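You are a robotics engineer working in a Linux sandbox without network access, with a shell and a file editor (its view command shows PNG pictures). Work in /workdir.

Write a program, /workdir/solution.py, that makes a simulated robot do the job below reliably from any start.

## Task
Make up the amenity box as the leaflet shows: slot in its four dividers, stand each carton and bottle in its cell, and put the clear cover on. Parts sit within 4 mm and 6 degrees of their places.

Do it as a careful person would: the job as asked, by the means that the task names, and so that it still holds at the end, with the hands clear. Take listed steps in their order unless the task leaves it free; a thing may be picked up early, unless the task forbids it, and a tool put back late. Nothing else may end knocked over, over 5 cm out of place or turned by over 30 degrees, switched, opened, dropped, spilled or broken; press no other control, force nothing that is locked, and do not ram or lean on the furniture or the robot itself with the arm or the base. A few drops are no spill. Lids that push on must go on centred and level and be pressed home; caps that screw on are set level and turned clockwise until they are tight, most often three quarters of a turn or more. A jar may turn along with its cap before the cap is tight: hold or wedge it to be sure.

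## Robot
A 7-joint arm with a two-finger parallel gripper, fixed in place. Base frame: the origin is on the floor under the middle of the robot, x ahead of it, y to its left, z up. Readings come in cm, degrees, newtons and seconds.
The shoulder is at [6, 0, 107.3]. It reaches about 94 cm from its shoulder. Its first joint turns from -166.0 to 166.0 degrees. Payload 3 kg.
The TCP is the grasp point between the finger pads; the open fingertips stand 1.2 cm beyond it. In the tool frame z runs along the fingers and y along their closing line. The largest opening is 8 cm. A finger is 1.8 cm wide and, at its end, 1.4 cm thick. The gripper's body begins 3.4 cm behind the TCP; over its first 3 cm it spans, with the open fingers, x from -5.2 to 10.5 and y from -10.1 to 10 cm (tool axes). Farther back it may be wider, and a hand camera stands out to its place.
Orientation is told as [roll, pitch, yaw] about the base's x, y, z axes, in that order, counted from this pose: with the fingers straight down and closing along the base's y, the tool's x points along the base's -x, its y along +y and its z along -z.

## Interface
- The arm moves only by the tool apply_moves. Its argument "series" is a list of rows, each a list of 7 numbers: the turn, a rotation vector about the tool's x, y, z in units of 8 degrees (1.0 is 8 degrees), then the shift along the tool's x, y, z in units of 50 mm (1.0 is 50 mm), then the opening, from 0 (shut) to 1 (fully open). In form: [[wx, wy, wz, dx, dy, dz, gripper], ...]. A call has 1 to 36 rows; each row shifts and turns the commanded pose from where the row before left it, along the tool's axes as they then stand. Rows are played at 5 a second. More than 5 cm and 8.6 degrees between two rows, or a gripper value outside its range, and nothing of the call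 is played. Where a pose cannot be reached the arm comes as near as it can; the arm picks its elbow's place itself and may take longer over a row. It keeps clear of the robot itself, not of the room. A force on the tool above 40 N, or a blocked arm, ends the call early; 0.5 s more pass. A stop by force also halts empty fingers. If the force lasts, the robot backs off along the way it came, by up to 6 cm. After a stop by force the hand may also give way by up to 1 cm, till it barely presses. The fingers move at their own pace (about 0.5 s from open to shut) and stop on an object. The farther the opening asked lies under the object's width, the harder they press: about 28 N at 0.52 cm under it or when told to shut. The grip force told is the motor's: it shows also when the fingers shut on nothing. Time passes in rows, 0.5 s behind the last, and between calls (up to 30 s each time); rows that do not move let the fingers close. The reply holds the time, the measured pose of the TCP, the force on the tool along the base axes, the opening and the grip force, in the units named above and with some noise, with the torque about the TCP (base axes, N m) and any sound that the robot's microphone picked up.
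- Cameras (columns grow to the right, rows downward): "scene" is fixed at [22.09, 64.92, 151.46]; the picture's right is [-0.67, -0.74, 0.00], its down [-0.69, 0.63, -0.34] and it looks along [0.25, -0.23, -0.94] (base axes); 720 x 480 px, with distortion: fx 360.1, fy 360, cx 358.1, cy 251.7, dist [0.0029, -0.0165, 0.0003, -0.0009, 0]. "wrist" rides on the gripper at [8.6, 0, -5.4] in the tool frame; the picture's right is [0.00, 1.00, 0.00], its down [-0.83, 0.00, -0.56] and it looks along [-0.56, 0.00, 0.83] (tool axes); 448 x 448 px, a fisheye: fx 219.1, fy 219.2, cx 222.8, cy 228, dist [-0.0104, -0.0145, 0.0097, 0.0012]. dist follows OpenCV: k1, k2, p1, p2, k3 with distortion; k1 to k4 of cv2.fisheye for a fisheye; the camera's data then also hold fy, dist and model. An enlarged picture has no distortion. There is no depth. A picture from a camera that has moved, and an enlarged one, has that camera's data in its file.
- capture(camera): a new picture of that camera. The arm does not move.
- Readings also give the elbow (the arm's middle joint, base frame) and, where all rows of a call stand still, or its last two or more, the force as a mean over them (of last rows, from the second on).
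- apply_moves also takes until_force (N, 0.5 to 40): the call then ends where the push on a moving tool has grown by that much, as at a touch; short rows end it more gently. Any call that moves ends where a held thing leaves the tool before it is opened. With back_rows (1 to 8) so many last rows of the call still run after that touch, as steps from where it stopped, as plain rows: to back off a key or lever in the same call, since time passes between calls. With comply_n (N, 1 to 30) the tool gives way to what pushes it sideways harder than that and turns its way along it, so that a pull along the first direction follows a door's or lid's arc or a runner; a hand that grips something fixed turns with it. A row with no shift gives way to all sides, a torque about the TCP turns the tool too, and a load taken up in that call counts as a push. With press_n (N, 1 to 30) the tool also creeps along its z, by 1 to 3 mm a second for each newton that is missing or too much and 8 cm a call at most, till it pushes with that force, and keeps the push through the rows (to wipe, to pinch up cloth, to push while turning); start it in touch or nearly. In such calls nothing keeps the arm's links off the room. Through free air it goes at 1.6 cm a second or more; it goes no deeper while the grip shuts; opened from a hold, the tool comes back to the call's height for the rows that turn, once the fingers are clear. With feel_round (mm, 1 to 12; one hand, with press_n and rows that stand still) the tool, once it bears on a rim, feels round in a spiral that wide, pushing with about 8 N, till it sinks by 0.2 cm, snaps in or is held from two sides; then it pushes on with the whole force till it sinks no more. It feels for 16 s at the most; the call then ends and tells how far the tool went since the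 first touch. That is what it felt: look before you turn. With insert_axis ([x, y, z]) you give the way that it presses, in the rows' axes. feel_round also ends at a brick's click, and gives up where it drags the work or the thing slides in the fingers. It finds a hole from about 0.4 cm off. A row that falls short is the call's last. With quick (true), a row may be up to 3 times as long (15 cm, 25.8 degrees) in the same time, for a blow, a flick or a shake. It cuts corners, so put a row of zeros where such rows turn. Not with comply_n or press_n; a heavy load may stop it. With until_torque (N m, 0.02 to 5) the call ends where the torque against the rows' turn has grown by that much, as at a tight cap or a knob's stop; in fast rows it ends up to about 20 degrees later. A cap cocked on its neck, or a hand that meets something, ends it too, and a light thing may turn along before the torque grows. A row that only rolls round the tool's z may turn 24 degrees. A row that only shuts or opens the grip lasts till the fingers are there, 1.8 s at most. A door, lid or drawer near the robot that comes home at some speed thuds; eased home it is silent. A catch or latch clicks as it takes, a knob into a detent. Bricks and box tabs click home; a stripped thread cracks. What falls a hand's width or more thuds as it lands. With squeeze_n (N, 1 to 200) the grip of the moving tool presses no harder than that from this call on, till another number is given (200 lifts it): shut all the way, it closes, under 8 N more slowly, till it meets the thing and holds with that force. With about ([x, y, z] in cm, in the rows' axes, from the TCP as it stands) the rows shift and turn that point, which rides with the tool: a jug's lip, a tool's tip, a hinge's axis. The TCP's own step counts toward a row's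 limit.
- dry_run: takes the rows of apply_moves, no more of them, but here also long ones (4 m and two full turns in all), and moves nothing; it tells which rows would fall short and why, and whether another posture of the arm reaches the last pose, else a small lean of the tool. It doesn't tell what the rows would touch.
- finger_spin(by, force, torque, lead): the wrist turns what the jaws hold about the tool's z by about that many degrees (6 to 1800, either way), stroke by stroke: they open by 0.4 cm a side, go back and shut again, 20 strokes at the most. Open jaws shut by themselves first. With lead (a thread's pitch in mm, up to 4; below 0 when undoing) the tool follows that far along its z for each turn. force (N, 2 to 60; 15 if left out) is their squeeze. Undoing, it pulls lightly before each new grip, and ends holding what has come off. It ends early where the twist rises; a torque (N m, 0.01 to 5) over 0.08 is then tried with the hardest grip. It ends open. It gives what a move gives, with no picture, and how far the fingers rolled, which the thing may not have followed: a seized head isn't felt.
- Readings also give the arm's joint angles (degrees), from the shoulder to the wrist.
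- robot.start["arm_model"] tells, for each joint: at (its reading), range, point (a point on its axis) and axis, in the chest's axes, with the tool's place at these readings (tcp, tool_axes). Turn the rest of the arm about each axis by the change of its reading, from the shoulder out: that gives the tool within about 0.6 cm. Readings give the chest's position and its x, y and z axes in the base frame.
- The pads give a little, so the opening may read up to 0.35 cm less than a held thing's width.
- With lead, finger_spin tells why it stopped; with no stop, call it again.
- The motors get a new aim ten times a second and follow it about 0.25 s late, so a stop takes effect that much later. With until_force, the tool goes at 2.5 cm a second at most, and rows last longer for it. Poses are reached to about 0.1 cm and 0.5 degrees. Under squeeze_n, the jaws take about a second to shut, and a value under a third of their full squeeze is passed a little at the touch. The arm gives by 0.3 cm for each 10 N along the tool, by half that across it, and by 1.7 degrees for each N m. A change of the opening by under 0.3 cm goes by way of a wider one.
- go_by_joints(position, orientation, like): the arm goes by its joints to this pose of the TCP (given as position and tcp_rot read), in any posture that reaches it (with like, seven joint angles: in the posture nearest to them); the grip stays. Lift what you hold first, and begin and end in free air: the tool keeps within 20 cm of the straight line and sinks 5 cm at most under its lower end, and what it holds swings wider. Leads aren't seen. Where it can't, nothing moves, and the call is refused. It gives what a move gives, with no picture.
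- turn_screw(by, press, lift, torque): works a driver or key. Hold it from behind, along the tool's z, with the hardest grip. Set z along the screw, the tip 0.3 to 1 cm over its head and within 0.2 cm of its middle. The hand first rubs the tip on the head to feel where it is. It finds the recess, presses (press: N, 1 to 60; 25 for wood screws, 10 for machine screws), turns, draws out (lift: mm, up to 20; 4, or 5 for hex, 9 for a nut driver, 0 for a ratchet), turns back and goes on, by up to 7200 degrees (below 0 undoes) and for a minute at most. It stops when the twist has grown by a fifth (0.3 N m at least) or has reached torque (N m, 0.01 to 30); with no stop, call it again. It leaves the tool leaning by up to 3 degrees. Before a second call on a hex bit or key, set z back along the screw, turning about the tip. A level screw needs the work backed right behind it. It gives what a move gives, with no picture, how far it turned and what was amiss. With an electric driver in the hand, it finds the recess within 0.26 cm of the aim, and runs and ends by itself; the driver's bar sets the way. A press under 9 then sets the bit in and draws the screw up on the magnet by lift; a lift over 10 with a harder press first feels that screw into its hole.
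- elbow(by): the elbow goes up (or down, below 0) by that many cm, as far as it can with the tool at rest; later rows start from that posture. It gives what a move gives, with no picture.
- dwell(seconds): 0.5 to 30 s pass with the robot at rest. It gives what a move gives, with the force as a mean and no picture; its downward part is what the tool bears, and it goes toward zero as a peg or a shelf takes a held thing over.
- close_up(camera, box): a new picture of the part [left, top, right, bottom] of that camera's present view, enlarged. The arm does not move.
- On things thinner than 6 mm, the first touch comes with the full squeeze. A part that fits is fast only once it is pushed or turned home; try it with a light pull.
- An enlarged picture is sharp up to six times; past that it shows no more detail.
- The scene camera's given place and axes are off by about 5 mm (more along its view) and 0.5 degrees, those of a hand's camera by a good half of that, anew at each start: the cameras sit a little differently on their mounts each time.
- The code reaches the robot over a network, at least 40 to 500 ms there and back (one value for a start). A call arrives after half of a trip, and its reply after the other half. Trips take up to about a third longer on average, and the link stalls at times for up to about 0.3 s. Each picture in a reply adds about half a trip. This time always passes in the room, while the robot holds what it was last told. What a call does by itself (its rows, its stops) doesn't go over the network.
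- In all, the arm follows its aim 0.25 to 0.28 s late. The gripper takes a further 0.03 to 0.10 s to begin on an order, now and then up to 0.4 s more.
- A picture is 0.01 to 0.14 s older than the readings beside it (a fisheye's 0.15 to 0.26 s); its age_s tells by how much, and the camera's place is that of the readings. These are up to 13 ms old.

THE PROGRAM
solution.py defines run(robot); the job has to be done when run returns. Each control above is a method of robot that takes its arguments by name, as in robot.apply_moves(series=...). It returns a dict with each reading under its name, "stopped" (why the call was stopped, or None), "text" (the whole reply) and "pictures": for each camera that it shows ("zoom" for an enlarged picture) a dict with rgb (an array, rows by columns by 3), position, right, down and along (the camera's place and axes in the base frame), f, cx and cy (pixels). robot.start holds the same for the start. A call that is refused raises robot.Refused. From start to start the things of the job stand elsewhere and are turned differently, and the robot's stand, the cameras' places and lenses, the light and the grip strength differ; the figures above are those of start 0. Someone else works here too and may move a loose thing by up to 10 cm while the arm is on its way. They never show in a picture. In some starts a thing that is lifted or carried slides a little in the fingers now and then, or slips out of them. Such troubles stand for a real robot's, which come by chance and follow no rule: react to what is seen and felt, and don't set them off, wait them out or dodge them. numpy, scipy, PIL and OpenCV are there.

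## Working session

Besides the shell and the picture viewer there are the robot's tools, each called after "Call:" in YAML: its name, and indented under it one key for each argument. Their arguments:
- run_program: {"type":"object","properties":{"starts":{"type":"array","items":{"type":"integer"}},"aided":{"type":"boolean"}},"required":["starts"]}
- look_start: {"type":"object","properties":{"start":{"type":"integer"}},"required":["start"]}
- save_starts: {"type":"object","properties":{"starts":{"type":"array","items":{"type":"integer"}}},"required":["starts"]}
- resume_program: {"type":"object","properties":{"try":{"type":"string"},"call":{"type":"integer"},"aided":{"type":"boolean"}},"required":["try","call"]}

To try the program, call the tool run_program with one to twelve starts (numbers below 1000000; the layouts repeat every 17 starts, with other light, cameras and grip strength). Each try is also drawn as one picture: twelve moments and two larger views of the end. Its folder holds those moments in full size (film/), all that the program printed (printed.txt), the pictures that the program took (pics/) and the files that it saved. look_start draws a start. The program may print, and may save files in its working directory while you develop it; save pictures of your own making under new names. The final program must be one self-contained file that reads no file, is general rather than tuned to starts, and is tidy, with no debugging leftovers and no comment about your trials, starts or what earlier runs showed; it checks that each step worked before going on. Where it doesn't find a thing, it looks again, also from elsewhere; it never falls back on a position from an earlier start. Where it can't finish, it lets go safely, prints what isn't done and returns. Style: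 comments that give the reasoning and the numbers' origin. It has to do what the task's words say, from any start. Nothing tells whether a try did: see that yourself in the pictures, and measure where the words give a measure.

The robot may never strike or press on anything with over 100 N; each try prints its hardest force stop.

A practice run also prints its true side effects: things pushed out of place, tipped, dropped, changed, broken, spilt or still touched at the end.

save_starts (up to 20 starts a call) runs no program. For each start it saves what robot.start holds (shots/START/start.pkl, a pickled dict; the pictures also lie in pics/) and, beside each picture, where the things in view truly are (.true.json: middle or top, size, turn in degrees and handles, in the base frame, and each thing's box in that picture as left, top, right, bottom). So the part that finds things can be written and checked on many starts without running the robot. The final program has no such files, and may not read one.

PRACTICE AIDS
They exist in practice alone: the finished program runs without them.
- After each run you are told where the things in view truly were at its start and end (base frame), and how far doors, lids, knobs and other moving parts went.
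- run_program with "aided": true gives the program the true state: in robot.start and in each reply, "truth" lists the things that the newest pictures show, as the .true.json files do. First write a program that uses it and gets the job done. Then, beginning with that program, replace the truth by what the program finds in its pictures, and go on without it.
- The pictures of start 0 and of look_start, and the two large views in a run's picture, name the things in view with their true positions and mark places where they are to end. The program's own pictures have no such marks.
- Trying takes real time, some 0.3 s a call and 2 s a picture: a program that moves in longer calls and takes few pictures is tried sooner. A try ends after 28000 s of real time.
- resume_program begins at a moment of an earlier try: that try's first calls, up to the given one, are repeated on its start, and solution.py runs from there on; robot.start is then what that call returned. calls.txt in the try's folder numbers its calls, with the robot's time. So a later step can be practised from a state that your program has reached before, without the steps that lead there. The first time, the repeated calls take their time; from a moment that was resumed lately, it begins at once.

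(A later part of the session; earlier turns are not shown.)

```bash
cd /workdir; cat src/37_fallen.py src/40_arm.py src/50_bench.py
```

```text
# ----------------------------------------------------------------------------------------------
# The search for a part that has fallen, and may lean on anything in any way.
# ----------------------------------------------------------------------------------------------


class Evidence:
    """What enlarged views say about colours at any point in space, beyond what the known things explain."""

    STEP = 2  # pixels to a cell

    def __init__(self, views, known):
        """known: (shape, pose, colours) triples; no colours for a thing that may show any."""
        self.views, self.maps, self.cache = views, [], {}
        for view in views:
            pixels = spread(*[np.arange(0, n, self.STEP) for n in view.size]).astype(float)
            ahead = apply(view.pose, np.c_[(pixels - view.centre) / view.focal, np.ones(len(pixels))])
            depth, explained = np.full(len(pixels), np.inf), np.ones(len(pixels))
            for shape, T, colours in [*known, (hand_shape(round(view.opening, 1)), view.hand, ())]:
                entry = shape.entry(apply(inverse(T), view.pose[:3, 3]), apply(inverse(T), ahead), 0.08, opaque=True)
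                nearer = entry < depth
                if nearer.any():
                    depth[nearer], explained[nearer] = entry[nearer], view.likeness(colours, pixels[nearer]) if colours else 1
            self.maps.append((pixels, depth, explained))

    def at(self, colours, points):
        """From -0.5 to 1, the mean over the views; one in which a point is hidden says nothing."""
        total = np.zeros(points.shape[:-1], np.float32)
        for i, (view, (pixels, depth, explained)) in enumerate(zip(self.views, self.maps)):
            cells = -(-view.size // self.STEP)
            if (colours, i) not in self.cache:
                like = view.likeness(colours, pixels)
                self.cache[colours, i] = ndimage.gaussian_filter((like * (1 - explained) - 0.5 * (1 - like)).reshape(cells), 1).ravel()
            seen = apply(inverse(view.pose), points)
            u, v = np.rint(view.pixels(seen) / self.STEP).astype(int).T
            cell = np.clip(u * cells[1] + v, 0, len(depth) - 1)
            shown = (u >= 0) & (u < cells[0]) & (v >= 0) & (v < cells[1]) & (seen[:, 2] < depth[cell] + 0.3)
            total += self.cache[colours, i][cell] * shown
        return total / len(self.views)

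    def candidates(self, thing, centre, radius):
        """Yields (score, pose), best first and each 0.5 cm or more from the others. Thousands of guesses start
        where the colours show and climb by ever smaller random steps; the worse ones drop out on the way."""
        shape, count = thing.shape, 4000
        corners = shape.corners - shape.middle

        def placed(places, axes, points):
            return (axes @ (points - shape.middle).T).transpose(0, 2, 1) + places[:, None]

        def rate(places, axes):
            places[:, 2] = np.maximum(places[:, 2], centre[2] - (axes[:, 2] @ corners.T).min(1))
            return np.mean([self.at(colours, placed(places, axes, points).reshape(-1, 3)).reshape(len(places), -1).mean(1)
                            for colours, points in thing.marks], 0)

        colours, points = thing.marks[-1]
        seeds = centre + rng.uniform([-radius, -radius, 0], [radius, radius, shape.size.max() / 2 + 6], (300000, 3))
        odds = np.maximum(self.at(colours, seeds), 0).astype(float) ** 4 + 1e-12
        seeds = seeds[rng.choice(len(seeds), count, p=odds / odds.sum())]
        rests = np.array([rest[:3, :3] for _, rest in thing.rests()])
        axes = (Rotation.from_rotvec(rng.normal(0, 0.4, (count, 3)) * rng.random((count, 1))).as_matrix()
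                @ Rotation.from_rotvec(rng.uniform(0, 2 * np.pi, (count, 1)) * Z).as_matrix() @ rests[rng.integers(len(rests), size=count)])
        places = seeds - axes @ (points.mean(0) - shape.middle)
        scores = rate(places, axes)
        for step, rounds, keep in ((1.6, 3, 1500), (1.0, 8, 500), (0.5, 20, 200), (0.25, 40, 100), (0.12, 40, 100)):
            for _ in range(rounds):
                moves = rng.normal(0, step, (len(places), 6)) * (rng.random((len(places), 6)) < 0.5)
                tried = places + moves[:, :3], axes @ Rotation.from_rotvec(moves[:, 3:] / shape.lever).as_matrix()
                rated = rate(*tried)
                better = rated > scores
                places[better], axes[better], scores[better] = tried[0][better], tried[1][better], rated[better]
            best = np.argsort(-scores)[:keep]
            places, axes, scores = places[best], axes[best], scores[best]
        taken = np.zeros((0, 8, 3))
        for score, place, turned, outline in zip(scores, places, axes, placed(places, axes, shape.corners)):
            if (np.linalg.norm(taken[:, None] - outline[:, None], axis=3).min(2).max(1) > 0.5).all():
                taken = np.r_[taken, outline[None]]
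                yield float(score), pose(place, turned) @ shift(*-shape.middle)
# ----------------------------------------------------------------------------------------------
# The arm: reach, clearance and moves.
# ----------------------------------------------------------------------------------------------

DOWN = np.diag([-1.0, 1.0, -1.0])  # the tool's axes at orientation [0, 0, 0]
# From the arm model: the wrist lies 20.7 behind the TCP and 8.8 off the tool's axis, and gets
# 71.9 from the shoulder; 0.9 of that is kept back, since a straight elbow steers badly.
WRIST_BACK, WRIST_ASIDE, MAX_STRETCH = 20.7, 8.8, 71.0
SPIN_RANGE = (-112.0, 202.0)  # the last joint's range less 7 degrees, as the hand's yaw against the arm's heading


class Trouble(Exception):
    """A step did not work out; the caller looks again and decides."""


def tool_pose(position, yaw, lean=(0, 0, 0)):
    """Fingers down and leaned by a rotation vector (degrees), then turned till the camera looks toward yaw."""
    return pose(position, turn(Z, yaw)[:3, :3] @ Rotation.from_rotvec(lean, degrees=True).as_matrix() @ DOWN)


def yaw_of(T):
    """The yaw that tool_pose takes to give T."""
    x, z = -T[..., :3, 0], -T[..., :3, 2]
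    return heading(x - x[..., 2:] / (1.0001 + z[..., 2:]) * z)


def lean_of(T):
    """The lean that tool_pose takes to give T."""
    return turn(Z, -yaw_of(T))[:3, :3] @ unit(np.cross(-Z, T[:3, 2])) * angle(-Z, T[:3, 2])


def solid_blocks(blocks, poses):
    """Middles, axes and half sizes of the blocks at each of the poses."""
    poses = np.reshape(poses, (-1, 4, 4))
    middles = np.einsum("kij,nj->kni", poses[:, :3, :3], blocks.mean(1)) + poses[:, None, :3, 3]
    halves = (blocks[:, 1] - blocks[:, 0]) / 2
    return middles.reshape(-1, 3), np.repeat(poses[:, :3, :3], len(blocks), 0), np.tile(halves, (len(poses), 1))


class Obstacles:
    def __init__(self, solids):
        """solids: (blocks, pose) pairs."""
        self.middles, self.axes, self.halves = map(np.concatenate, zip(*[solid_blocks(*s) for s in solids]))
        self.extents = np.einsum("nij,nj->ni", np.abs(self.axes), self.halves)

    def gaps(self, blocks, poses, enough=1.0):
        """The least gap to the blocks at each of the poses, below zero where they overlap; gaps over enough are not told
        apart. It is the widest separation along the 15 axes that can part two blocks, so it never overstates."""
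        middles, axes, halves = solid_blocks(blocks, poses)
        extents = np.einsum("nij,nj->ni", np.abs(axes), halves)
        i, j = np.nonzero((np.abs(middles[:, None] - self.middles) - extents[:, None] - self.extents).max(2) < enough)
        gaps = np.full(len(middles) // len(blocks), float(enough))
        if len(i):
            a, b = axes[i].transpose(0, 2, 1), self.axes[j].transpose(0, 2, 1)
            ways = np.concatenate([a, b, unit(np.cross(a[:, :, None], b[:, None]).reshape(-1, 9, 3) + 1e-7)], 1)
            apart = (np.abs(ways @ (middles[i] - self.middles[j])[..., None]) - np.abs(ways @ axes[i]) @ halves[i][..., None]
                     - np.abs(ways @ self.axes[j]) @ self.halves[j][..., None])
            np.minimum.at(gaps, i // len(blocks), apart.max((1, 2)))
        return gaps

    def clearance(self, blocks, poses, enough=1.0):
        return self.gaps(blocks, poses, enough).min()


class Arm:
    def __init__(self, robot):
        self.robot = robot
        self.shoulder = np.array(robot.start["chest position"]) + robot.start["arm_model"]["point"][0]
        self.grip = float(np.clip(robot.start["gripper_width"] / FULL_OPENING, 0, 1))
        self.bias = np.eye(4)
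        self.take(robot.start)

    def take(self, reply):
        self.reply = reply
        axes = Rotation.from_euler("xyz", reply["tcp_rot"], degrees=True).as_matrix() @ DOWN
        self.at = pose(reply["position"], axes) @ self.bias
        self.scatter = np.eye(4)
        self.opening = reply["gripper_width"]
        self.force = np.array(reply.get("mean force", reply["contact_force"]), float)
        return reply

    def correct(self, T):
        """The readings stray up to 1 mm from the pose that a picture tells, which is the one that the parts are seen from."""
        self.bias, self.at = self.bias @ inverse(self.at) @ T, T

    # Where the hand can be. These take whole arrays of points or poses too.

    def polar(self, point):
        """Distance and heading from the shoulder's axis."""
        v = point[..., :2] - self.shoulder[:2]
        return np.linalg.norm(v, axis=-1), heading(v)

    def around(self, radius, bearing, z):
        return np.r_[self.shoulder[:2] + radius * turn(Z, bearing)[:2, 0], z]

    def stretch(self, T):
        """How far the wrist has to be from the shoulder, at the least."""
        x, y, z = np.einsum("...ij,...i->j...", T[..., :3, :3], self.shoulder - T[..., :3, 3])
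        return np.hypot(np.hypot(x, y) - WRIST_ASIDE, z + WRIST_BACK)

    def spin(self, T):
        middle = np.mean(SPIN_RANGE)
        return middle + wrap(yaw_of(T) - self.polar(T[..., :3, 3])[1] - middle)

    def reaches(self, T):
        stretch, spin = self.stretch(T), self.spin(T)
        return (stretch > 25) & (stretch < MAX_STRETCH) & (spin > SPIN_RANGE[0]) & (spin < SPIN_RANGE[1])

    def swing(self, A, B):
        """Poses from A to B, with the hand spinning the way that its last joint allows. The line is straight,
        which keeps a load over the dresser, unless it is long enough to cut in toward the robot."""
        ends = np.array([[*T[:3, 3], *self.polar(T[:3, 3]), self.spin(T), *lean_of(T)] for T in (A, B)])
        change = ends[1] - ends[0]
        n = int(max(gap(A, B)[0] / 3.5, abs(change[4] + change[5]) / 7.5, np.linalg.norm(change[6:]) / 5)) + 1
        return [tool_pose((x, y, z) if abs(change[4]) < 75 else self.around(r, bearing, z), bearing + spin, lean)
                for x, y, z, r, bearing, spin, *lean in ends[0] + np.linspace(0, 1, n + 1)[1:, None] * change]

    # Moves.

    def rows(self, path, step, sweep=8.0):
        """Rows from the measured pose through the poses of path, by at most step cm and sweep degrees,
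        each with the pose that it leads to."""
        rows, last = [], self.at @ self.scatter
        for goal in path:
            distance, degrees = gap(last, goal)
            n = max(1, int(np.ceil(max(distance / step, degrees / sweep))))
            stops = [between(last, goal, i / n) for i in range(n + 1)]
            for A, B in zip(stops, stops[1:]):
                v = untwist(inverse(A) @ B)
                rows.append(([*(np.degrees(v[3:]) / 8).tolist(), *(v[:3] / 5).tolist(), self.grip], B))
            last = goal
        return rows

    def still(self, n):
        return [[0.0] * 6 + [self.grip]] * n

    def play(self, rows, **options):
        return self.take(self.robot.apply_moves(series=rows, **options))

    def follow(self, path, step=4.0, rest=0, exact=True, **options):
        """Moves through the poses and rests for that many rows. False if a stop ended it; a row that
        merely falls short is no stop, so an exact move's arrival is checked too."""
        while len(path):
            rows = self.rows(path, step)
            now, later = rows[:32], rows[32:]
            if self.play([row for row, _ in now] + self.still(0 if later else rest), **options)["stopped"]:
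                return False
            distance, degrees = gap(self.at, now[-1][1])
            if exact and (distance > 0.8 or degrees > 3):
                raise Trouble(f"the arm ended {distance:.1f} cm and {degrees:.0f} degrees from its aim")
            # Friction scatters each landing by about 0.5 mm; making up for all of that would double the next one's.
            limits = np.repeat([0.06, np.radians(0.2)], 3)
            self.scatter = twist(np.clip(0.6 * untwist(inverse(self.at) @ now[-1][1]), -limits, limits))
            path = [T for _, T in later]
        return True

    def set_opening(self, width, **options):
        self.grip = float(np.clip(width / FULL_OPENING, 0, 1))
        self.play(self.still(1), **options)
# ----------------------------------------------------------------------------------------------
# What is known of the dresser and the things on it, how it is found out, and the way between them.
# ----------------------------------------------------------------------------------------------

DRESSER_HEIGHT = 80.0  # a first guess for the search; calibrate() measures it
# From here the whole depth of the dresser shows above the fingers, which pass over the 29 cm leaflet.
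SURVEY_RADIUS, SURVEY_HEIGHT = 62.0, 36.0
CARRY_HEIGHT = 8.0  # 1 cm over the tallest part but the cover's knob, wherever it may have been moved to


def raised(T, by):
    return shift(z=by) @ T


def footing(T):
    """The level frame at T's origin, in which a thing on the ground slides and turns."""
    along = T[:3, 0] if abs(T[2, 0]) < 0.7 else T[:3, 1]
    return pose(T[:3, 3]) @ turn(Z, heading(along))


class Eye:
    """The wrist camera."""

    def __init__(self, robot, arm):
        self.robot, self.arm, self.mount = robot, arm, Mount()
        self.lens = View(robot.start["pictures"]["wrist"], self.mount)
        self.seat = inverse(arm.at) @ self.lens.told

    def view(self, picture):
        view = View(picture, self.mount, opening=self.arm.opening)
        view.hand = view.told @ inverse(self.seat)
        self.arm.correct(view.hand)
        return view

    def wide(self):
        return self.view(self.robot.capture(camera="wrist")["pictures"]["wrist"])

    def close(self, points):
        """An enlarged picture of the space between the points, as far as it shows inside the lens's disc."""
        points = np.asarray(points)
        points = np.linspace(points[:, None], points[None], 12).reshape(-1, 3)
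        points = apply(inverse(self.arm.at @ self.seat @ self.mount.fix), points)
        shown = points[:, 1] < 0.9 * points[:, 2]  # the hand's body hides all from 40 degrees under the camera's axis
        pixels = self.lens.pixels(points[shown] if shown.any() else points)
        low, high = np.clip([pixels.min(0) - 10, pixels.max(0) + 10], 30, self.lens.size - 30)
< truncated lines 281-352 >
...e([apply(T, spread(*b.T)) for blocks, T in self.bodies() for b in blocks])
        return self.ground + CARRY_HEIGHT - (corners @ hand[2, :3]).min()

    def route(self, goal):
        """Up, across and down to the goal: as low as is clear, and drawn in toward the robot where the leaflet is near."""
        arm, obstacles, bodies = self.arm, self.obstacles(), self.bodies()
        lowest = max(map(self.travel_height, (arm.at, goal)))
        for rise, pull in sorted(itertools.product((0, 2.5, 6, 12, 22), (0, 4, 9, 16)), key=sum):
            ends = [raised(T, max(0, lowest + rise - T[2, 3])) for T in (arm.at, goal)]
            inner = [shift(*(-pull * unit((T[:3, 3] - arm.shoulder)[:2]))) @ T for T in ends]
            across = arm.swing(*inner)
            if pull:
                across = arm.swing(ends[0], inner[0]) + across + arm.swing(inner[1], ends[1])
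            way = np.reshape(across[:-1], (-1, 4, 4))  # its ends are given, however narrow
            if arm.reaches(way).all() and all((obstacles.gaps(blocks, way @ T) > 0.8).all() for blocks, T in bodies):
                # Each corner comes twice: the arm lags, and would cut it without that pause.
                return [ends[0], ends[0], *across, ends[1], goal]
        raise Trouble("there is no clear way for the hand")

    def clear_of_things(self, T):
        """A pose for a look, drawn in toward the robot as far as it takes to stay clear of the leaflet."""
        obstacles, inward = self.obstacles(), -unit((T[:3, 3] - self.arm.shoulder)[:2])
        options = [shift(*(pull * inward)) @ T for pull in range(0, 25, 3)]
        return next((P for P in options if self.arm.reaches(P) and obstacles.clearance(hand_blocks(FULL_OPENING), P, 2) > 1.2), options[-1])

    def go(self, goal):
        if not self.arm.follow(self.route(goal), rest=2):
            raise Trouble(f"the move was stopped: {self.arm.reply['stopped']}")

    # Finding things.

    def judge(self, thing, views, T, slide=1.2):
        """Fits the thing, sliding and swivelling on its ground from T. Returns how well edges and colours agree, and its pose."""
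        group, others, screens = self.outfit(thing, T)
        T, share = fit(views, group, T, (slide, slide, 0, 0, 0, thing.swivel(T, slide)), others, footing(T))
        return share * thing.looks(views, T, screens), T

    def find(self, thing, plan, views):
        """The best (agreement, pose) among the plan's candidates that stand clear of the other things."""
        obstacles = self.obstacles(thing)

        def ways(T):
            # Colours may not tell a thing's ends apart, and the cover has the wall's: only its knob's place is sure.
            middle = pose(apply(T, thing.shape.middle))
            turned = [middle @ turn(Z, yaw) @ inverse(middle) @ T for yaw in range(0, thing.period or 1, 5 if thing.shape is COVER else 180)]
            clear = [W for W in turned if (self.top is None or self.on_dresser(thing.shape, W, (-20, -5)))
                     and obstacles.clearance(thing.shape.hulls, W) > -0.8]
            return sorted(clear, key=lambda W: -thing.looks(views, W))[:12]

        guesses = filter(None, (ways(T) for _, T in itertools.islice(plan.candidates(thing), 200)))
        found = [self.judge(thing, views, T) for guess in itertools.islice(guesses, 4) for T in guess]
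        return max(found, key=lambda f: f[0], default=(0.0, None))

    def first_bearing(self):
        """Where the box or a long carton shows best in the first pictures."""
        views = [View(self.robot.start["pictures"]["scene"], Mount()), self.eye.wide()]
        plan = Plan(views, [*self.arm.shoulder[:2], self.ground], 90)
        marked = [self.box] + [p for p in self.parts if p.shape is DENTAL]
        found = [c for thing in marked for c in itertools.islice(plan.candidates(thing), 1)]
        return self.arm.polar((max(found, key=lambda c: c[0])[1] if found else self.arm.at)[:3, 3])[1]

    def overview(self, bearing):
        """A wide and an enlarged picture from high up."""
        self.go(tool_pose(self.arm.around(SURVEY_RADIUS, bearing, self.ground + SURVEY_HEIGHT), bearing))
        field = [self.arm.around(r, bearing + d, self.ground) for r in (54, 95) for d in (-17, 17)]
        return self.eye.wide(), self.eye.close(field)

    def find_box(self):
        """Looks where the first pictures point, then farther and farther round. Returns the pictures."""
        first = self.first_bearing()
        for bearing in first + np.array([0, 30, -30, 65, -65, 100, -100, 140, -140]):
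            if abs(bearing) < 150:
                wide, close = self.overview(bearing)
                self.eye.mount.balance([close])
                agreement, T = self.find(self.box, Plan([wide], self.arm.around(72, bearing, self.ground), 45), [close, wide])
                if agreement > 0.3:
                    self.move(self.box, T)
                    return
        raise Trouble("the box is nowhere to be seen")

    def outline_dresser(self, plan):
        """The smallest rectangle round the wood-coloured ground; the wall stands along its far side."""
        strips = plan.layer(("wood",), 0) > 0.55  # where things crowd, only narrow strips join its parts
        wood = ndimage.binary_opening(strips, iterations=3)
        labels, _ = ndimage.label(ndimage.binary_dilation(strips, iterations=12))
        patch = wood & (labels == np.argmax(np.bincount(labels[wood])))
        middle, sides, yaw = cv2.minAreaRect(plan.points[patch][:, :2].astype(np.float32))
        T = shift(*middle, self.ground) @ turn(Z, yaw + 90 * (sides[0] < sides[1]))
        if apply(inverse(T), self.arm.shoulder)[1] > 0:
            T = T @ turn(Z, 180)
        self.top = T, (max(sides) / 2, min(sides) / 2)

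    def calibrate(self):
        """Measures how the camera sits on the hand, and the box's pose with the dresser's height. Spinning the
        hand tells the camera's sideways error from the box's, and leaning it does the same for the height."""
        arm, T, views = self.arm, self.box.pose, []
        radius, bearing = arm.polar(T[:3, 3])
        for spin, back, height, pitch in ((-85, 4, 16, 0), (0, 8, 13, -25), (0, 3, 16, 0), (85, 4, 16, 0), (180, 6, 16, 20)):
            self.go(self.clear_of_things(tool_pose(arm.around(radius - back, bearing, self.ground + height), bearing + spin, pitch * Y)))
            views.append(self.eye.close(apply(T, BOX.corners)))
        # Only the ribs and the partition tell the box's front from its back.
        ways = [[fit([v], BOX, T @ turn(Z, yaw), (1.3, 1.3, 0.8, 0, 0, 3)) for v in views] for yaw in (0, 180)]
        fits = max(ways, key=lambda way: sum(share for _, share in way))
        if np.mean([share for _, share in fits]) < 0.5:
            raise Trouble("the box does not show clearly")
        T = fits[0][0]

        def misses(x):
            seen = [inverse(v.pose @ twist(x[4:])) @ T @ twist([*x[:3], 0, 0, x[3]]) for v in views]
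            return np.concatenate([(apply(S, BOX.corners) - apply(inverse(v.pose) @ F, BOX.corners)).ravel()
                                   for S, v, (F, _) in zip(seen, views, fits)] + [x[4:7] * 0.1, x[7:] * 10])

        x = least_squares(misses, np.zeros(10), loss="soft_l1", f_scale=0.1).x
        T, self.eye.mount.fix = T @ twist([*x[:3], 0, 0, x[3]]), self.eye.mount.fix @ twist(x[4:])
        for reach, blurs in ((0.4, (0.1, 0.05)), (0.2, (0.04, 0.02)), (0.2, (0.02,))):
            x, _ = adjust([Track(v, BOX, T, reach) for v in views],
                          lambda x: [inverse(v.pose @ twist(x[6:])) @ T @ twist(x[:6]) for v in views],
                          [1, 1, 1, 0, 0, 0.05, 0.5, 0.5, 0.5, 0.01, 0.01, 0.01], blurs)
            T, self.eye.mount.fix = T @ twist(x[:6]), self.eye.mount.fix @ twist(x[6:])
        self.box.pose, self.ground = T, T[2, 3]

    def survey(self):
        """Finds everything. The parts lie within 40 degrees of the box, and each shows from two or three of the stops."""
        self.find_box()
        bearing = self.arm.polar(self.box.pose[:3, 3])[1]
        wides, closes = zip(*[self.overview(bearing + d) for d in (36, 18, 0, -18, -36)])
        self.eye.mount.balance(closes)
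        plan = Plan(wides, self.box.pose[:3, 3], 55)
        self.outline_dresser(plan)
        if not (self.spot(self.leaflet, plan, closes) and self.spot(self.box, plan, closes)):
            raise Trouble("the leaflet or the box does not show")
        self.calibrate()
        plan = Plan(wides, self.box.pose[:3, 3], 55)  # again, with the camera's true place and the dresser's height
        self.outline_dresser(plan)
        for thing in (self.leaflet, self.rack, *self.parts[:3:-1]):
            self.spot(thing, plan, closes)

    def spot(self, thing, plan, views):
        """Notes where the thing is, if it shows well enough."""
        agreement, T = self.find(thing, plan, views)
        note(f"spot {thing.name[:7]} {agreement:.2f}", T is not None and (T[:3, 3], T[2, :3].round(2))) if thing.pose is not None or agreement < 0.35 else 0  #D
        if agreement < 0.29:  # a thing that is there scores 0.4 or more, unless it is half hidden
            return False
        if thing.place is None and thing.pose is not None:  # the box and the rack look much the same from either end
            T = min(T, T @ turn(Z, 180), key=lambda way: gap(way, thing.pose)[1])
        self.move(thing, T)
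        if thing.shape is FULL_RACK:  # from here on the dividers are things of their own
            thing.shape = RACK
            for divider, place in zip(self.parts, IN_RACK):
                divider.pose, divider.holder, divider.lost = T @ place, thing, False
        return True

    def evidence(self, part, views):
        top, (length, depth) = self.top
        known = [(t.shape, t.pose, () if t.shape in (LEAFLET, COVER) else t.colours) for t in self.standing([part])]
        return Evidence(views, [(Shape([block(2 * length, 2 * depth, (-5, 0))], pitch=50), top, ("wood",)), *known])

    def locate(self, part, views, centre, radius):
        """Notes where a part is that may lie in any way within radius of the centre, if it shows well enough."""
        shape, screens, obstacles = part.shape, self.screens(part), self.obstacles(part)

        def refined(T, sway):
            turns = np.degrees(sway / shape.lever) * [1, 1, bool(part.period)]
            return fit(views, shape, T, (*[0.7 * sway] * 3, *turns), screens, T @ shift(*shape.core))

        def flat(T):
            up = max(np.r_[T[:3, :3].T, -T[:3, :3].T], key=lambda axis: axis[2])
            T = shift(*apply(T, shape.core)[:2], self.ground) @ part.grounded(turn(unit(np.cross(up, Z)), angle(up, Z)) @ T)
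            return fit(views, shape, T, (0.5, 0.5, 0, 0, 0, part.swivel(T, 0.5)), screens, footing(T @ shift(*shape.core)))[0]

        def freed(T):
            """Hidden edges leave a fit free to slide into other things: this is the least move back out of them."""
            moves = spread(*[np.linspace(-0.6, 0.6, 7)] * 3)
            gaps = obstacles.gaps(shape.hulls[:1] if len(shape.blocks) else shape.hulls, pose(moves) @ T, 0)
            return shift(*moves[np.argmin(np.linalg.norm(moves, axis=1) - 4 * np.minimum(gaps + 0.05, 0))]) @ T

        def best(ways):
            # Most falls end flat on the dresser; with half the freedoms, such a pose may fit a little worse and still win.
            options = [(bonus * support(views, shape, T, screens), T) for way in ways for bonus, T in ((1, way), (1.15, flat(way)))]
            return max(options, key=lambda option: option[0])

        guesses = [refined(T, 0.55) for _, T in itertools.islice(self.evidence(part, views).candidates(part, centre, radius), 12)]
        agreements = [share * np.sqrt(part.looks(views, T, screens)) for T, share in guesses]
        note(f"locate {part.name[:7]} {max(agreements):.2f}")  #D
        if max(agreements) < 0.25:  # a part that is there scores about 0.4 or more
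            return False
        _, T = best(T for (T, _), agreement in zip(guesses, agreements) if agreement >= max(0.25, 0.6 * max(agreements)))
        pieces, T = best(refined(way, 0.4)[0] for way in part.lookalikes(T))
        note("   sup", np.round([pieces]))  #D
        if pieces < 15:  # in the open even a short divider has over 30, and a chance likeness next to none
            return False
        part.holder = None
        self.move(part, freed(T if part.period else T @ turn(Z, heading(T[2]))))  # a round part gets one level closing line
        for place in part.alike(self.box.pose @ part.place):
            if np.abs(apply(place, shape.corners) - apply(T, shape.corners)).max() < 0.4:  # it fell right into its place
                part.pose, part.holder = place, self.box
        note("   ->", apply(part.pose, shape.middle) - self.ground * Z, part.pose[2, :3] * 10)  #D
        return True

    def look_for(self, thing, T, radius):
        """Looks for the thing within radius of T, from four sides and some 30 degrees off the vertical, and if it is
        lost also from straight above, down into the cells. Notes where it is. False if it does not show."""
        centre, corners = np.r_[apply(T, thing.shape.middle)[:2], self.ground], apply(T, thing.shape.corners)
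        field = centre + circle(radius + thing.shape.size.max() / 3, 0)
        height = 22 if thing.lost else max(22, corners[:, 2].max() - self.ground + 9)
        bearing, views = self.arm.polar(centre)[1], []
        stops = [(-80, 7), (0, 7), (80, 7), (170, 7)] + [(80, -self.eye.seat[0, 3])] * thing.lost
        for spin, back in sorted(stops, reverse=bool(self.arm.spin(self.arm.at) > 45)):
            self.go(self.clear_of_things(tool_pose(centre - back * turn(Z, bearing + spin)[:3, 0] + height * Z, bearing + spin)))
            views.append(self.eye.close(field if thing.lost else np.r_[field, corners]))
        if thing in self.parts:
            return self.locate(thing, views, centre, radius + 6)
        return self.spot(thing, Plan(views, centre, radius + 6), views)

    def search(self, thing):
        """Looks for a thing that is not where it was: 12 cm round there, then over the whole dresser."""
        if thing.pose is not None and self.look_for(thing, thing.pose, 12):
            return
        centre = self.box.pose[:3, 3]
        wides, closes = zip(*[self.overview(self.arm.polar(centre)[1] + d) for d in (-45, -27, -9, 9, 27, 45)])
        if thing in self.parts:
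            guesses = [T for score, T in self.evidence(thing, closes).candidates(thing, centre, 65) if score > 0.03]
            for _ in range(3):
                if guesses and self.look_for(thing, guesses[0], 8):
                    return
                guesses = [T for T in guesses if gap(T, guesses[0])[0] > 10]
        elif self.spot(thing, Plan(wides, centre, 65), closes):
            return
        raise Trouble(f"the {thing.name} is nowhere to be seen")
```

```bash
cd /workdir; sed -n 38,125p src/50_bench.py
```

```text
    def close(self, points):
        """An enlarged picture of the space between the points, as far as it shows inside the lens's disc."""
        points = np.asarray(points)
        points = np.linspace(points[:, None], points[None], 12).reshape(-1, 3)
        points = apply(inverse(self.arm.at @ self.seat @ self.mount.fix), points)
        shown = points[:, 1] < 0.9 * points[:, 2]  # the hand's body hides all from 40 degrees under the camera's axis
        pixels = self.lens.pixels(points[shown] if shown.any() else points)
        low, high = np.clip([pixels.min(0) - 10, pixels.max(0) + 10], 30, self.lens.size - 30)
        grow = np.maximum(0, 50 - (high - low)) / 2
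        box = [float(v) for v in (*(low - grow), *(high + grow))]
        return self.view(self.robot.close_up(camera="wrist", box=box)["pictures"]["zoom"])


class Bench:
    def __init__(self, robot):
        self.robot, self.arm = robot, Arm(robot)
        self.eye = Eye(robot, self.arm)
        self.leaflet, self.box, self.rack = fixtures()
        self.parts = parts()
        self.ground = DRESSER_HEIGHT
        self.top = None  # the dresser's top: its middle with y toward the wall, and its half length and depth
        self.load = None  # the part in the hand, and its pose in the tool's frame

    # What stands where.

    def standing(self, but=()):
        skip = [*but, *(self.load or ())[:1]]
        return [t for t in (self.leaflet, self.box, self.rack, *self.parts)
                if not (t.lost or t in skip or t.holder and t.holder.lost)]

    def screens(self, *but):
        """What may hide a thing from the camera."""
        load = [(self.load[0].shape, self.arm.at @ self.load[1])] if self.load and self.load[0] not in but else []
        return [(t.shape, t.pose) for t in self.standing(but)] + load

    def outfit(self, thing, T):
        """What to fit for the thing if it is at T, what may hide that, and what may hide the thing itself.
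        A full box shows too few edges of its own, so the cartons that were seen in it are fitted with it."""
        contents = self.contents(thing, T)
        marks = [p for p, _ in contents if p.packed and p.shape in CARTONS]
        group = Group([(thing.shape, np.eye(4))] + [(p.shape, inverse(T) @ P) for p, P in contents if p in marks])
        screens = self.screens(thing, *dict(contents)) + [(p.shape, P) for p, P in contents if p not in marks]
        return group, screens, screens + [(p.shape, P) for p, P in contents if p in marks]

    def solids(self, *but):
        return [(LEAFLET_BULK if t is self.leaflet else t.shape.hulls, t.pose) for t in self.standing(but)]

    def obstacles(self, *but):
        """The things, the dresser and the wall."""
        solids = self.solids(*but)
        if self.top is None:
            return Obstacles(solids + [(block(400, 400, (-9, 0))[None], shift(z=self.ground))])
        T, (length, depth) = self.top
        return Obstacles(solids + [(np.array([block(2 * length + 2, 2 * depth + 2, (-80, 0)),
                                              block(400, (depth, depth + 20), (-80, 150))]), T)])

    def on_dresser(self, shape, T, margin):
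        top, half = self.top
        return (np.abs(apply(inverse(top) @ T, shape.corners)[..., :2]) < np.subtract(half, margin)).all((-2, -1))

    def contents(self, thing, T):
        """The parts that stand in the thing, and their poses if it is at T."""
        return [(p, T @ inverse(thing.pose) @ p.pose) for p in self.parts if p.holder is thing]

    def move(self, thing, T):
        """Notes the thing's new pose; the parts that stand in it go along."""
        for part, moved in self.contents(thing, T):
            part.pose = moved
        thing.pose, thing.lost = T, False

    # The way.

    def bodies(self):
        """The blocks of the hand and of its load, each with its pose in the tool's frame."""
        hand = hand_blocks(max(self.arm.opening, self.arm.grip * FULL_OPENING)), np.eye(4)
        return [hand, (self.load[0].shape.hulls, self.load[1])] if self.load else [hand]

    def travel_height(self, hand):
        """The least height of the TCP for moving across, with the hand turned as given."""
        corners = np.concatenate([apply(T, spread(*b.T)) for blocks, T in self.bodies() for b in blocks])
        return self.ground + CARRY_HEIGHT - (corners @ hand[2, :3]).min()

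    def route(self, goal):
        """Up, across and down to the goal: as low as is clear, and drawn in toward the robot where the leaflet is near."""
        arm, obstacles, bodies = self.arm, self.obstacles(), self.bodies()
        lowest = max(map(self.travel_height, (arm.at, goal)))
        for rise, pull in sorted(itertools.product((0, 2.5, 6, 12, 22), (0, 4, 9, 16)), key=sum):
            ends = [raised(T, max(0, lowest + rise - T[2, 3])) for T in (arm.at, goal)]
```

```bash
cd /workdir; cat src/60_plan.py
```

```text
# ----------------------------------------------------------------------------------------------
# Choosing a grasp that suits both where a part is and where it is to go.
# ----------------------------------------------------------------------------------------------

LET_GO = 0.8  # how much the jaws open to let go
# A finger is too thick for the gap beside a carton, so a carton is let go once it is well inside its cell,
# and slides the rest of the way: this far at the most.
MAX_SLIDE = 1.8
MAX_BERTH = 81.0  # from the shoulder: as far as the fingers reach pointing straight down
HAND_CORNERS = np.concatenate([spread(*b.T) for b in hand_blocks(0)])

# tool: the tool's pose in the part's frame. span, width: the most and the least that the part may measure between
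# the pads, which differ if they meet it askew. thin: the fingertips have to feel for what the part lies on.
Grasp = collections.namedtuple("Grasp", "tool span width thin cost")
# A place to put a part: in the box, in the rack, or (with no holder) on the dresser.
Berth = collections.namedtuple("Berth", "cost pose holder")
Move = collections.namedtuple("Move", "part grasp opening berth")


@contextlib.contextmanager
def supposing(things, **state):
    """Changes what is known of the things while a plan is tried out."""
    before = [dict(vars(t)) for t in things]
    for thing in things:
        vars(thing).update(state)
    try:
        yield
    finally:
        for thing, was in zip(things, before):
            vars(thing).update(was)


def withdrawn(T, by):
    """The tool's pose T moved up along its pads."""
    return pose(by * unit(Z - T[:3, 1] * T[2, 1])) @ T


def holds(shape):
    """Where a shape can be held: a frame with z toward the hand and y the jaws' closing line, the shape's
    width there, how far the fingers have room below the frame, and a cost."""
    if shape.cylinders:
        room = 1.4 if shape is BOTTLE else 1.7  # the bottle's rounded shoulder begins 1.5 cm under its top
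        for yaw in range(0, 360, 15):  # by the cap or knob; the camera sees past the cover only if that hangs crosswise
            cost = 3 * abs(np.cos(np.radians(yaw))) * (shape is COVER)
            yield turn(Z, yaw) @ shift(z=shape.high[2]), 2 * shape.cylinders[-1][0], room, cost
        if shape is BOTTLE:  # from the side, with the pads over its axis
            (body, _, _), (cap, _, _) = shape.cylinders
            for yaw, (radius, z), side in itertools.product(range(0, 360, 15), ((body, 2.7), (cap, 5.5)), (0, 180)):
                yield turn(Z, yaw) @ shift(0.6, 0, z) @ turn(Y, 90) @ turn(Z, side), 2 * radius, 0.6 + body, abs(z - 3) / 3
        return
    low, high = shape.blocks[0]
    for up, across in itertools.product((X, Y, Z, -X, -Y, -Z), repeat=2):
        axes = np.c_[np.cross(across, up), across, up]
        length, width, height = (high - low) @ np.abs(axes)
        if not across @ up and width < FULL_OPENING - 1.5:
            end = max(length / 2 - (0.6 if shape is SHORT else 1.2), 0)  # a leaning hand needs the small one's full height
            for offset in {s * min(step, end) for step in np.arange(0, 10, 1.5) for s in (1, -1)}:
                unseen = length / 2 + offset > 10.8  # its end would lie past the camera's view
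                cost = np.hypot(offset, max(0, height - 5) / 2) / 3 + width / 2 + 2 * unseen
                yield pose(shape.core, axes) @ shift(offset, 0, height / 2), width, height, cost


def only_pads_touch(shape, grasp):
    """Not the hand's body, nor a finger a rib or the bottle's shoulder, even if the hand lands 2.5 mm off."""
    return Obstacles([(shape.hulls, np.eye(4))]).clearance(hand_blocks(grasp.span + 0.4) + block(0.5, 0, 0.5), grasp.tool, 0.1) > 0


@functools.lru_cache(maxsize=None)
def square_grasps(shape):
    """The pads lie flat on the part, and the hand may pitch in the plane between them. The fingertips reach
    1.5 cm down the part, the height of the pads, or 1.1 where the hand has to stay higher."""
    stances = [(1.5, 0), (1.1, 0)] + [(1.5 + p / 300, s * p) for p in (10, 20, 30, 37, 45, 53, 60) for s in (1, -1)]
    grasps = []
    for (top, width, height, cost), (depth, pitch) in itertools.product(holds(shape), stances):
        dip = TIP * np.cos(np.radians(pitch)) + 0.9 * abs(np.sin(np.radians(pitch)))  # of the fingers' lowest corner
        tool = top @ tool_pose(max(TIP - depth, dip + 0.12 - height) * Z, 0, pitch * Y)
        grasps.append(Grasp(tool, width, width, height < 1, cost + (depth < 1.5)))
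    return [grasp for grasp in grasps if only_pads_touch(shape, grasp)]


def uprightness(hands):
    """For each pose of the hand, the cosine of its lean, and the height of its lowest corner."""
    return -hands[..., 2, 2], hands[..., 2, 3] + (hands[..., 2, :3] @ HAND_CORNERS.T).min(-1)


def turning_tools(part, rank, rest):
    """The tool's best few poses for taking the part from a rest of that rank, so as to set it down in a better one."""
    grasps = square_grasps(part.shape)
    tools = np.array([grasp.tool for grasp in grasps])
    down, lowest = uprightness(np.array([rest, *[T for other, T in part.rests() if other < rank]])[:, None] @ tools)
    ease = down * (lowest > -0.1)
    return tools[np.argsort([grasp.cost / 30 for grasp in grasps] - np.minimum(ease[0], ease[1:].max(0)))[:6]]


def random_tools(part, count):
    """Poses of the tool in the part's frame: from above, leaning by up to 40 degrees each way, the pads inside it."""
    low, high = part.shape.blocks[0]
    yaws = heading(footing(part.pose)[:3, 0]) + 90 * rng.integers(4, size=count) + rng.uniform(-45, 45, count) * rng.integers(2, size=count)
    leans = rng.uniform(-40, 40, (count, 3)) * (rng.random((count, 3)) < [0.6, 0.6, 0])
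    turns = Rotation.from_rotvec(yaws[:, None] * Z, degrees=True) * Rotation.from_rotvec(leans, degrees=True)
    axes = part.pose[:3, :3].T @ turns.as_matrix() @ DOWN
    return pose(rng.uniform(low, high, (count, 3)) - rng.random((count, 1)) * axes[:, :, 2], axes)


def rough_grasps(shape, tools):
    """For a block that is too far off or too hemmed in to be taken squarely: those of the tool's poses in which
    the pads would meet opposite faces of it. The jaws then either turn it square or hold it askew."""
    half, every = np.diff(shape.blocks[0], axis=0)[0] / 2, np.arange(len(tools))
    axes, places = tools[:, :3, :3], tools[:, :3, 3] - shape.core
    # Lines from pad to pad, kept 2 mm inside their outline; the first and last to meet the block give the contacts.
    starts = places[:, None] + spread(np.linspace(-0.7, 0.7, 6), [0], np.linspace(-0.5, TIP - 0.2, 7)) @ axes.transpose(0, 2, 1)
    way = axes[:, :, 1] + 1e-9
    t0, t1 = ((limit - starts) / way[:, None] for limit in (-half, half))
    enter, leave = np.minimum(t0, t1).max(2), np.maximum(t0, t1).min(2)
    hit = enter < leave
    first, last = np.where(hit, enter, 99).argmin(1), np.where(hit, leave, -99).argmax(1)
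    enter, leave = enter[every, first], leave[every, last]
    chords = starts[every, last] - starts[every, first] + (leave - enter)[:, None] * way
    askew = np.degrees(np.arccos(np.minimum(1, (np.abs(way) * (np.abs(chords) > 1.7 * half)).max(1))))
    places += (enter + leave)[:, None] / 2 * way
    costs = askew / 5 + 3 * (1 - hit.mean(1)) + np.linalg.norm(places, axis=1) / 3
    return [Grasp(pose(places[i] + shape.core, axes[i]), leave[i] - enter[i] + 0.2, 2 * half.min(), half.min() < 0.5, costs[i])
            for i in np.flatnonzero((hit.sum(1) > 3) & (askew < 60) & (leave - enter < FULL_OPENING - 1.5))]


class Planner(Bench):
    spoilt = ()  # poses of the hand at which something went wrong

    def strain(self, hands, slide=0.0):
        """For each pose of the hand, a cost for leaning and for nearing the arm's limits there or over it. It is
        infinite beyond those, more than slide deep in the dresser, and where the wrist would come down to the
        dresser: with a lean over 72 degrees, or the fingers pointing more outward than down."""
        arm, (down, lowest) = self.arm, uprightness(hands)
        outward = (hands[..., :2, 2] * unit(hands[..., :2, 3] - arm.shoulder[:2])).sum(-1)
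        lean = np.degrees(np.arccos(np.clip(down, -1, 1)))
        # The lean's cost grows faster than the lean, so that a regrasp's right angle is shared between its two ends.
        cost = (lean / 30 + (lean / 36) ** 2 + ((arm.spin(hands) - np.mean(SPIN_RANGE)) / 140) ** 4
                + np.maximum(0, arm.stretch(hands) - MAX_STRETCH + 2) / 2)
        for T in self.spoilt:  # within about 1 cm and 6 degrees
            cost = cost + 4 * (np.abs(hands - T) < [0.1, 0.1, 0.1, 1.0]).all((-2, -1))
        allowed = (lean < 72) & (outward < down + 0.02) & (lowest + slide > self.ground)
        return np.where(allowed & arm.reaches(hands) & arm.reaches(raised(hands, 8)), cost, np.inf)

    def room(self, obstacles, T, opening):
        """The hand's clearance on the way down to T; the last 2 mm are left to the sense of touch."""
        return obstacles.clearance(hand_blocks(opening), [withdrawn(T, z) for z in (0.2, 1.5, 4, 7)])

    def slide_for(self, obstacles, T, width, most):
        """How far over T the hand has to let go so as to touch nothing; infinite if that is more than most."""
        for slide in np.arange(0, most + 0.01, 0.15):
            if obstacles.clearance(hand_blocks(width + LET_GO), raised(T, slide), 0.2) > 0.1:
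                return slide if self.room(obstacles, raised(T, slide), width + LET_GO) > 0.1 else np.inf
        return np.inf

    def takes(self, part, options, least=0.2, count=500):
        """Up to count (cost, grasp, opening) with which the hand gets round the part where it is, with the least
        clearance given, cheapest first."""
        obstacles, takes = self.obstacles(part), []
        loose = Obstacles(self.solids(part, self.box, self.rack))
        hands = part.pose @ np.reshape([grasp.tool for grasp in options], (-1, 4, 4))
        costs = self.strain(hands) + [grasp.cost for grasp in options]
        for i in np.argsort(costs)[:np.isfinite(costs).sum()]:
            grasp = options[i]
            if obstacles.clearance(hand_blocks(grasp.span + 0.7), withdrawn(hands[i], 0.2), 0.2) < least:
                continue
            if grasp.span > grasp.width and not (only_pads_touch(part.shape, grasp)  # and they close on no other part
                                                 and loose.clearance(block(1.8, grasp.span, (-0.6, TIP))[None], hands[i]) > 0.1):
                continue
            for tightness, play in enumerate((1.8, 1.2, 0.7)):
                opening = min(grasp.span + play, FULL_OPENING)
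                room = self.room(obstacles, hands[i], opening)
                if room > least:
                    takes.append((costs[i] + tightness + 2 * max(0, 0.9 - room), grasp, opening))
                    break
            if len(takes) == count:
                break
        return sorted(takes, key=lambda take: take[0])

    def rough_takes(self, part):
        """As takes, by rough grasps. They are drawn at random, and then again round the best so far."""
        obstacles, takes = self.obstacles(part), []
        for _ in range(4):
            if takes:
                noise = rng.normal(0, [0.5, 0, 0.25, 0.05, 0.08, 0.08], (2000, 6))
                tools = np.array([grasp.tool for _, grasp, _ in takes])[rng.integers(min(len(takes), 30), size=len(noise))]
                tools = tools @ pose(noise[:, :3], Rotation.from_rotvec(noise[:, 3:]).as_matrix())
            else:
                tools = random_tools(part, 200000)
            hands = part.pose @ tools
            sunk = self.ground + 0.02 - uprightness(hands)[1]
            hands[:, 2, 3] += np.maximum(sunk, 0)
            hands = hands[(sunk < 1.5) & np.isfinite(self.strain(hands))]
            # The hand's body rules out most of them, and is quickly tested: it does not change with the opening.
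            clear = [some[obstacles.gaps(hand_blocks(0)[:-4], raised(some, 0.2), 0.2) > 0.1] for some in np.array_split(hands, 100) if len(some)]
            grasps = rough_grasps(part.shape, inverse(part.pose) @ np.concatenate([hands[:0], *clear])[:10000])
            takes = sorted(takes + self.takes(part, grasps, 0.1, 60), key=lambda take: take[0])
        return takes

    def choose(self, part, takes, berths):
        """The cheapest Move, or None. The costs only add up, so a pair is dropped as soon as it cannot win."""
        obstacles, best, least = self.obstacles(part), None, np.inf
        poses, prices = np.array([berth.pose for berth in berths]), np.array([berth.cost for berth in berths])
        for taking, grasp, opening in takes if berths else ():
            hands, most = poses @ grasp.tool, 0.3 if grasp.span == grasp.width else 1.0
            costs = taking + prices + self.strain(hands, most)
            for i in np.argsort(costs)[:40]:
                if costs[i] >= least:
                    break
                cost = costs[i] + 1.5 * self.slide_for(obstacles, hands[i], grasp.span, MAX_SLIDE if berths[i].holder is self.box else most)
                if cost < least:
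                    best, least = Move(part, grasp, opening, berths[i]), cost
        return best

    def places(self, part):
        """The part's place in the box, each way round that looks the same."""
        return [Berth(0, T, self.box) for T in part.alike(self.box.pose @ part.place)]

    def berths(self, part, rests, reserved=()):
        """Where the part can wait as in one of the (regrasps, pose) rests: in the rack's clips if it is thin enough,
        or on the dresser, well within the arm's reach and with room round it. reserved: more solids to stay clear of."""
        top, (length, depth) = self.top
        grid = top @ pose(spread(np.arange(-length, length, 2), np.arange(-depth, depth, 1.5), [0]))
        grid = grid[self.arm.polar(grid[:, :3, 3])[0] < MAX_BERTH]
        berths, reserved = [], [*reserved] + [(BOX.hulls[:1] + block(20, 20, (0, 6)), self.box.pose)] * self.box.lost  # moved by up to 10 cm
        for (rank, rest), holder in itertools.product(rests, (self.rack, None)):
            corners = apply(rest, part.shape.corners)
            length, width, height = np.ptp(corners, axis=0)
            if holder and width < 1 and not holder.lost:
                spots = holder.pose @ (IN_RACK[:2] if length > FULL_OPENING else CLIPS)
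            elif not holder and height < 12 * width:  # it stands as long as it is set down within 5 degrees
                spots = np.concatenate([grid @ turn(Z, yaw) for yaw in range(0, 180, 15)])
                spots = spots[self.on_dresser(part.shape, spots @ rest, 2)]
            else:
                continue
            bulks = [(b if len(b) < 3 else np.array([[b.min((0, 1)), b.max((0, 1))]]), T) for b, T in self.solids(part, holder)]
            obstacles = Obstacles([*bulks, *reserved])
            room = 8 + obstacles.gaps(np.array([[corners.min(0) - 8, corners.max(0) + 8]]), spots, 2)
            # The fingers want 2.5 cm of room, and a leaning hand all it can get. A clip has to be hit to 1 mm.
            costs = (3 + 4 * bool(holder) + np.linalg.norm(spots[:, :3, 3] - part.pose[:3, 3], axis=1) / 10 + 3 * np.maximum(0, 2.5 - room)
                     + rank * (7 - room / 3) + np.maximum(0, self.arm.polar(spots[:, :3, 3])[0] - 75) / 2)
            drawn = np.argsort(costs + rng.exponential(6, len(costs)))  # mostly cheap ones, but from all over
            drawn = drawn[room[drawn] > 1.1][:600]
            poses, costs = np.concatenate([spots[drawn] @ turn(Z, yaw) @ rest for yaw in (0, 180)]), np.tile(costs[drawn], 2)
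            if rank and len(poses):  # it will have to be turned from there
                hands = (poses[:, None] @ turning_tools(part, rank, rest)).reshape(-1, 4, 4)
                strain = np.where(obstacles.gaps(hand_blocks(0)[:-4], hands) > 0.8, self.strain(hands, 0.3), np.inf)
                costs += np.minimum(strain.reshape(len(poses), -1).min(1) / 2, 12)
            berths += [Berth(cost, T, holder) for cost, T in zip(costs, poses)]
        return berths

    def plan(self, part, stops=3, reserved=(), takes=None):
        """The first Move on a way into the box by as few stops as will do, and that many at the most; or None.
        With solids to get out of the way of, it is a move to a stop."""
        takes = takes or self.takes(part, square_grasps(part.shape))
        # In the hand a long divider shows only edge on, so the fit along its slots rests on its being taken up level.
        unsure = part.shape in (PLAIN, GROOVED) and abs(part.pose[2, 0]) > 0.03
        if not (reserved or unsure) and (move := self.choose(part, takes, self.places(part))):
            return move
        for later in range(stops if takes else 0):
            berths = self.berths(part, [rest for rest in part.rests() if rest[0] <= later], reserved)
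            for _ in range(4):
                if not (move := self.choose(part, takes, berths)):
                    break
                with supposing([part], pose=move.berth.pose, holder=None):
                    if self.plan(part, later):
                        return move
                berths = [b for b in berths if not np.less(gap(b.pose, move.berth.pose), (6, 50)).all()]
        return None

    def plan_fishing(self, part):
        """A Move that lifts the part out by a rough grasp and lays it, just as it is, where there is room."""
        if part.shape.cylinders:
            return None
        return self.choose(part, self.rough_takes(part), self.berths(part, [(part.pose[2, 2] < 0.9, part.grounded(part.pose))]))

    def plan_clearing(self, part, planner):
        """A Move that takes another loose part out of the way of the one that the planner would make without them."""
        near = Obstacles([(part.shape.hulls, part.pose)]).clearance
        loose = [p for p in self.standing([part]) if p in self.parts and p.holder is not self.box and near(p.shape.hulls, p.pose, 12) < 12]
        with supposing(loose, lost=True):
            move = planner(part)
        if move:
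            hands = [(hand_blocks(move.opening), withdrawn(T @ move.grasp.tool, z)) for T in (part.pose, move.berth.pose) for z in (0, 3)]
            room = Obstacles(hands).clearance
            for other in sorted(loose, key=lambda p: room(p.shape.hulls, p.pose)):
                if room(other.shape.hulls, other.pose) < 0.5:
                    # The only other slot that takes the grooved divider is its own.
                    if move := self.plan(other, 0) if other.shape is GROOVED else self.plan(other, 2, hands):
                        return move
        return None

    def next_move(self, part):
        for planner in (self.plan, self.plan_fishing):
            if move := planner(part) or self.plan_clearing(part, planner):
                return move
        part.lost = True
        raise Trouble(f"there is no way to take hold of the {part.name}")

    def roomier_box(self):
        """The least shift and turn of the box that lets the hand pass the leaflet at each place still to be filled;
        None if it passes already, or if nothing near is free. The box stays within 4 cm and 15 degrees."""
        leaflet = Obstacles([(LEAFLET_BULK, self.leaflet.pose)])
        others = Obstacles(self.solids(self.box, *[p for p in self.parts if p.holder is self.box]))
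        hands = [[p.place @ tool_pose((0, 0, p.shape.high[2] - 0.3), yaw) for yaw in (0, 180)]
                 for p in self.parts if not p.packed and p.shape in (PLAIN, GROOVED, DENTAL)]
        moves = spread(np.arange(-3, 3.1, 0.5), np.arange(-4, 4.1, 0.5), np.arange(-15, 16, 5))
        costs = np.hypot(moves[:, 0], moves[:, 1]) + np.abs(moves[:, 2]) / 8
        for room in (0.8, 0.3):
            for x, y, yaw in moves[np.argsort(costs)]:
                T = self.box.pose @ shift(x, y) @ turn(Z, yaw)
                if all(max(leaflet.clearance(hand_blocks(3), T @ H) for H in pair) > 0.3 + room / 2 * any((x, y, yaw)) for pair in hands):
                    if not any((x, y, yaw)):
                        return None
                    if np.hypot(x, y) <= 4 and self.on_dresser(BOX, T, 1) and others.clearance(BOX.hulls[:1], T) > room:
                        return T
        return None

    def plan_dragging(self):
        """If the box needs more room: where to, and the tool's pose on one of its long walls with the jaws' opening."""
        goal = self.roomier_box()
        if goal is None:
            return None
        obstacles = self.obstacles(self.box, *[p for p in self.parts if p.holder is self.box])
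        inside = Obstacles([(p.shape.hulls, p.pose) for p in self.parts if p.holder is self.box] + [(BOX.hulls[:2], self.box.pose)])
        tools = [tool_pose((x, side * (INNER_Y + WALL / 2), RIM - 0.3), yaw)
                 for x in (0, -1.5, 1, -6.5, 4.8) for side in (-1, 1) for yaw in (0, 180)]  # clear of the ribs
        for opening in (WALL + 1.4, WALL + 0.7):
            for tool in sorted(tools, key=lambda tool: self.strain(self.box.pose @ tool) + abs(tool[0, 3]) / 3):
                if (all(self.strain(T @ tool) < np.inf and self.room(obstacles, T @ tool, opening) > 0.3 for T in (self.box.pose, goal))
                        and self.room(inside, self.box.pose @ tool, opening) > 0.2):
                    return goal, tool, opening
        return None
```

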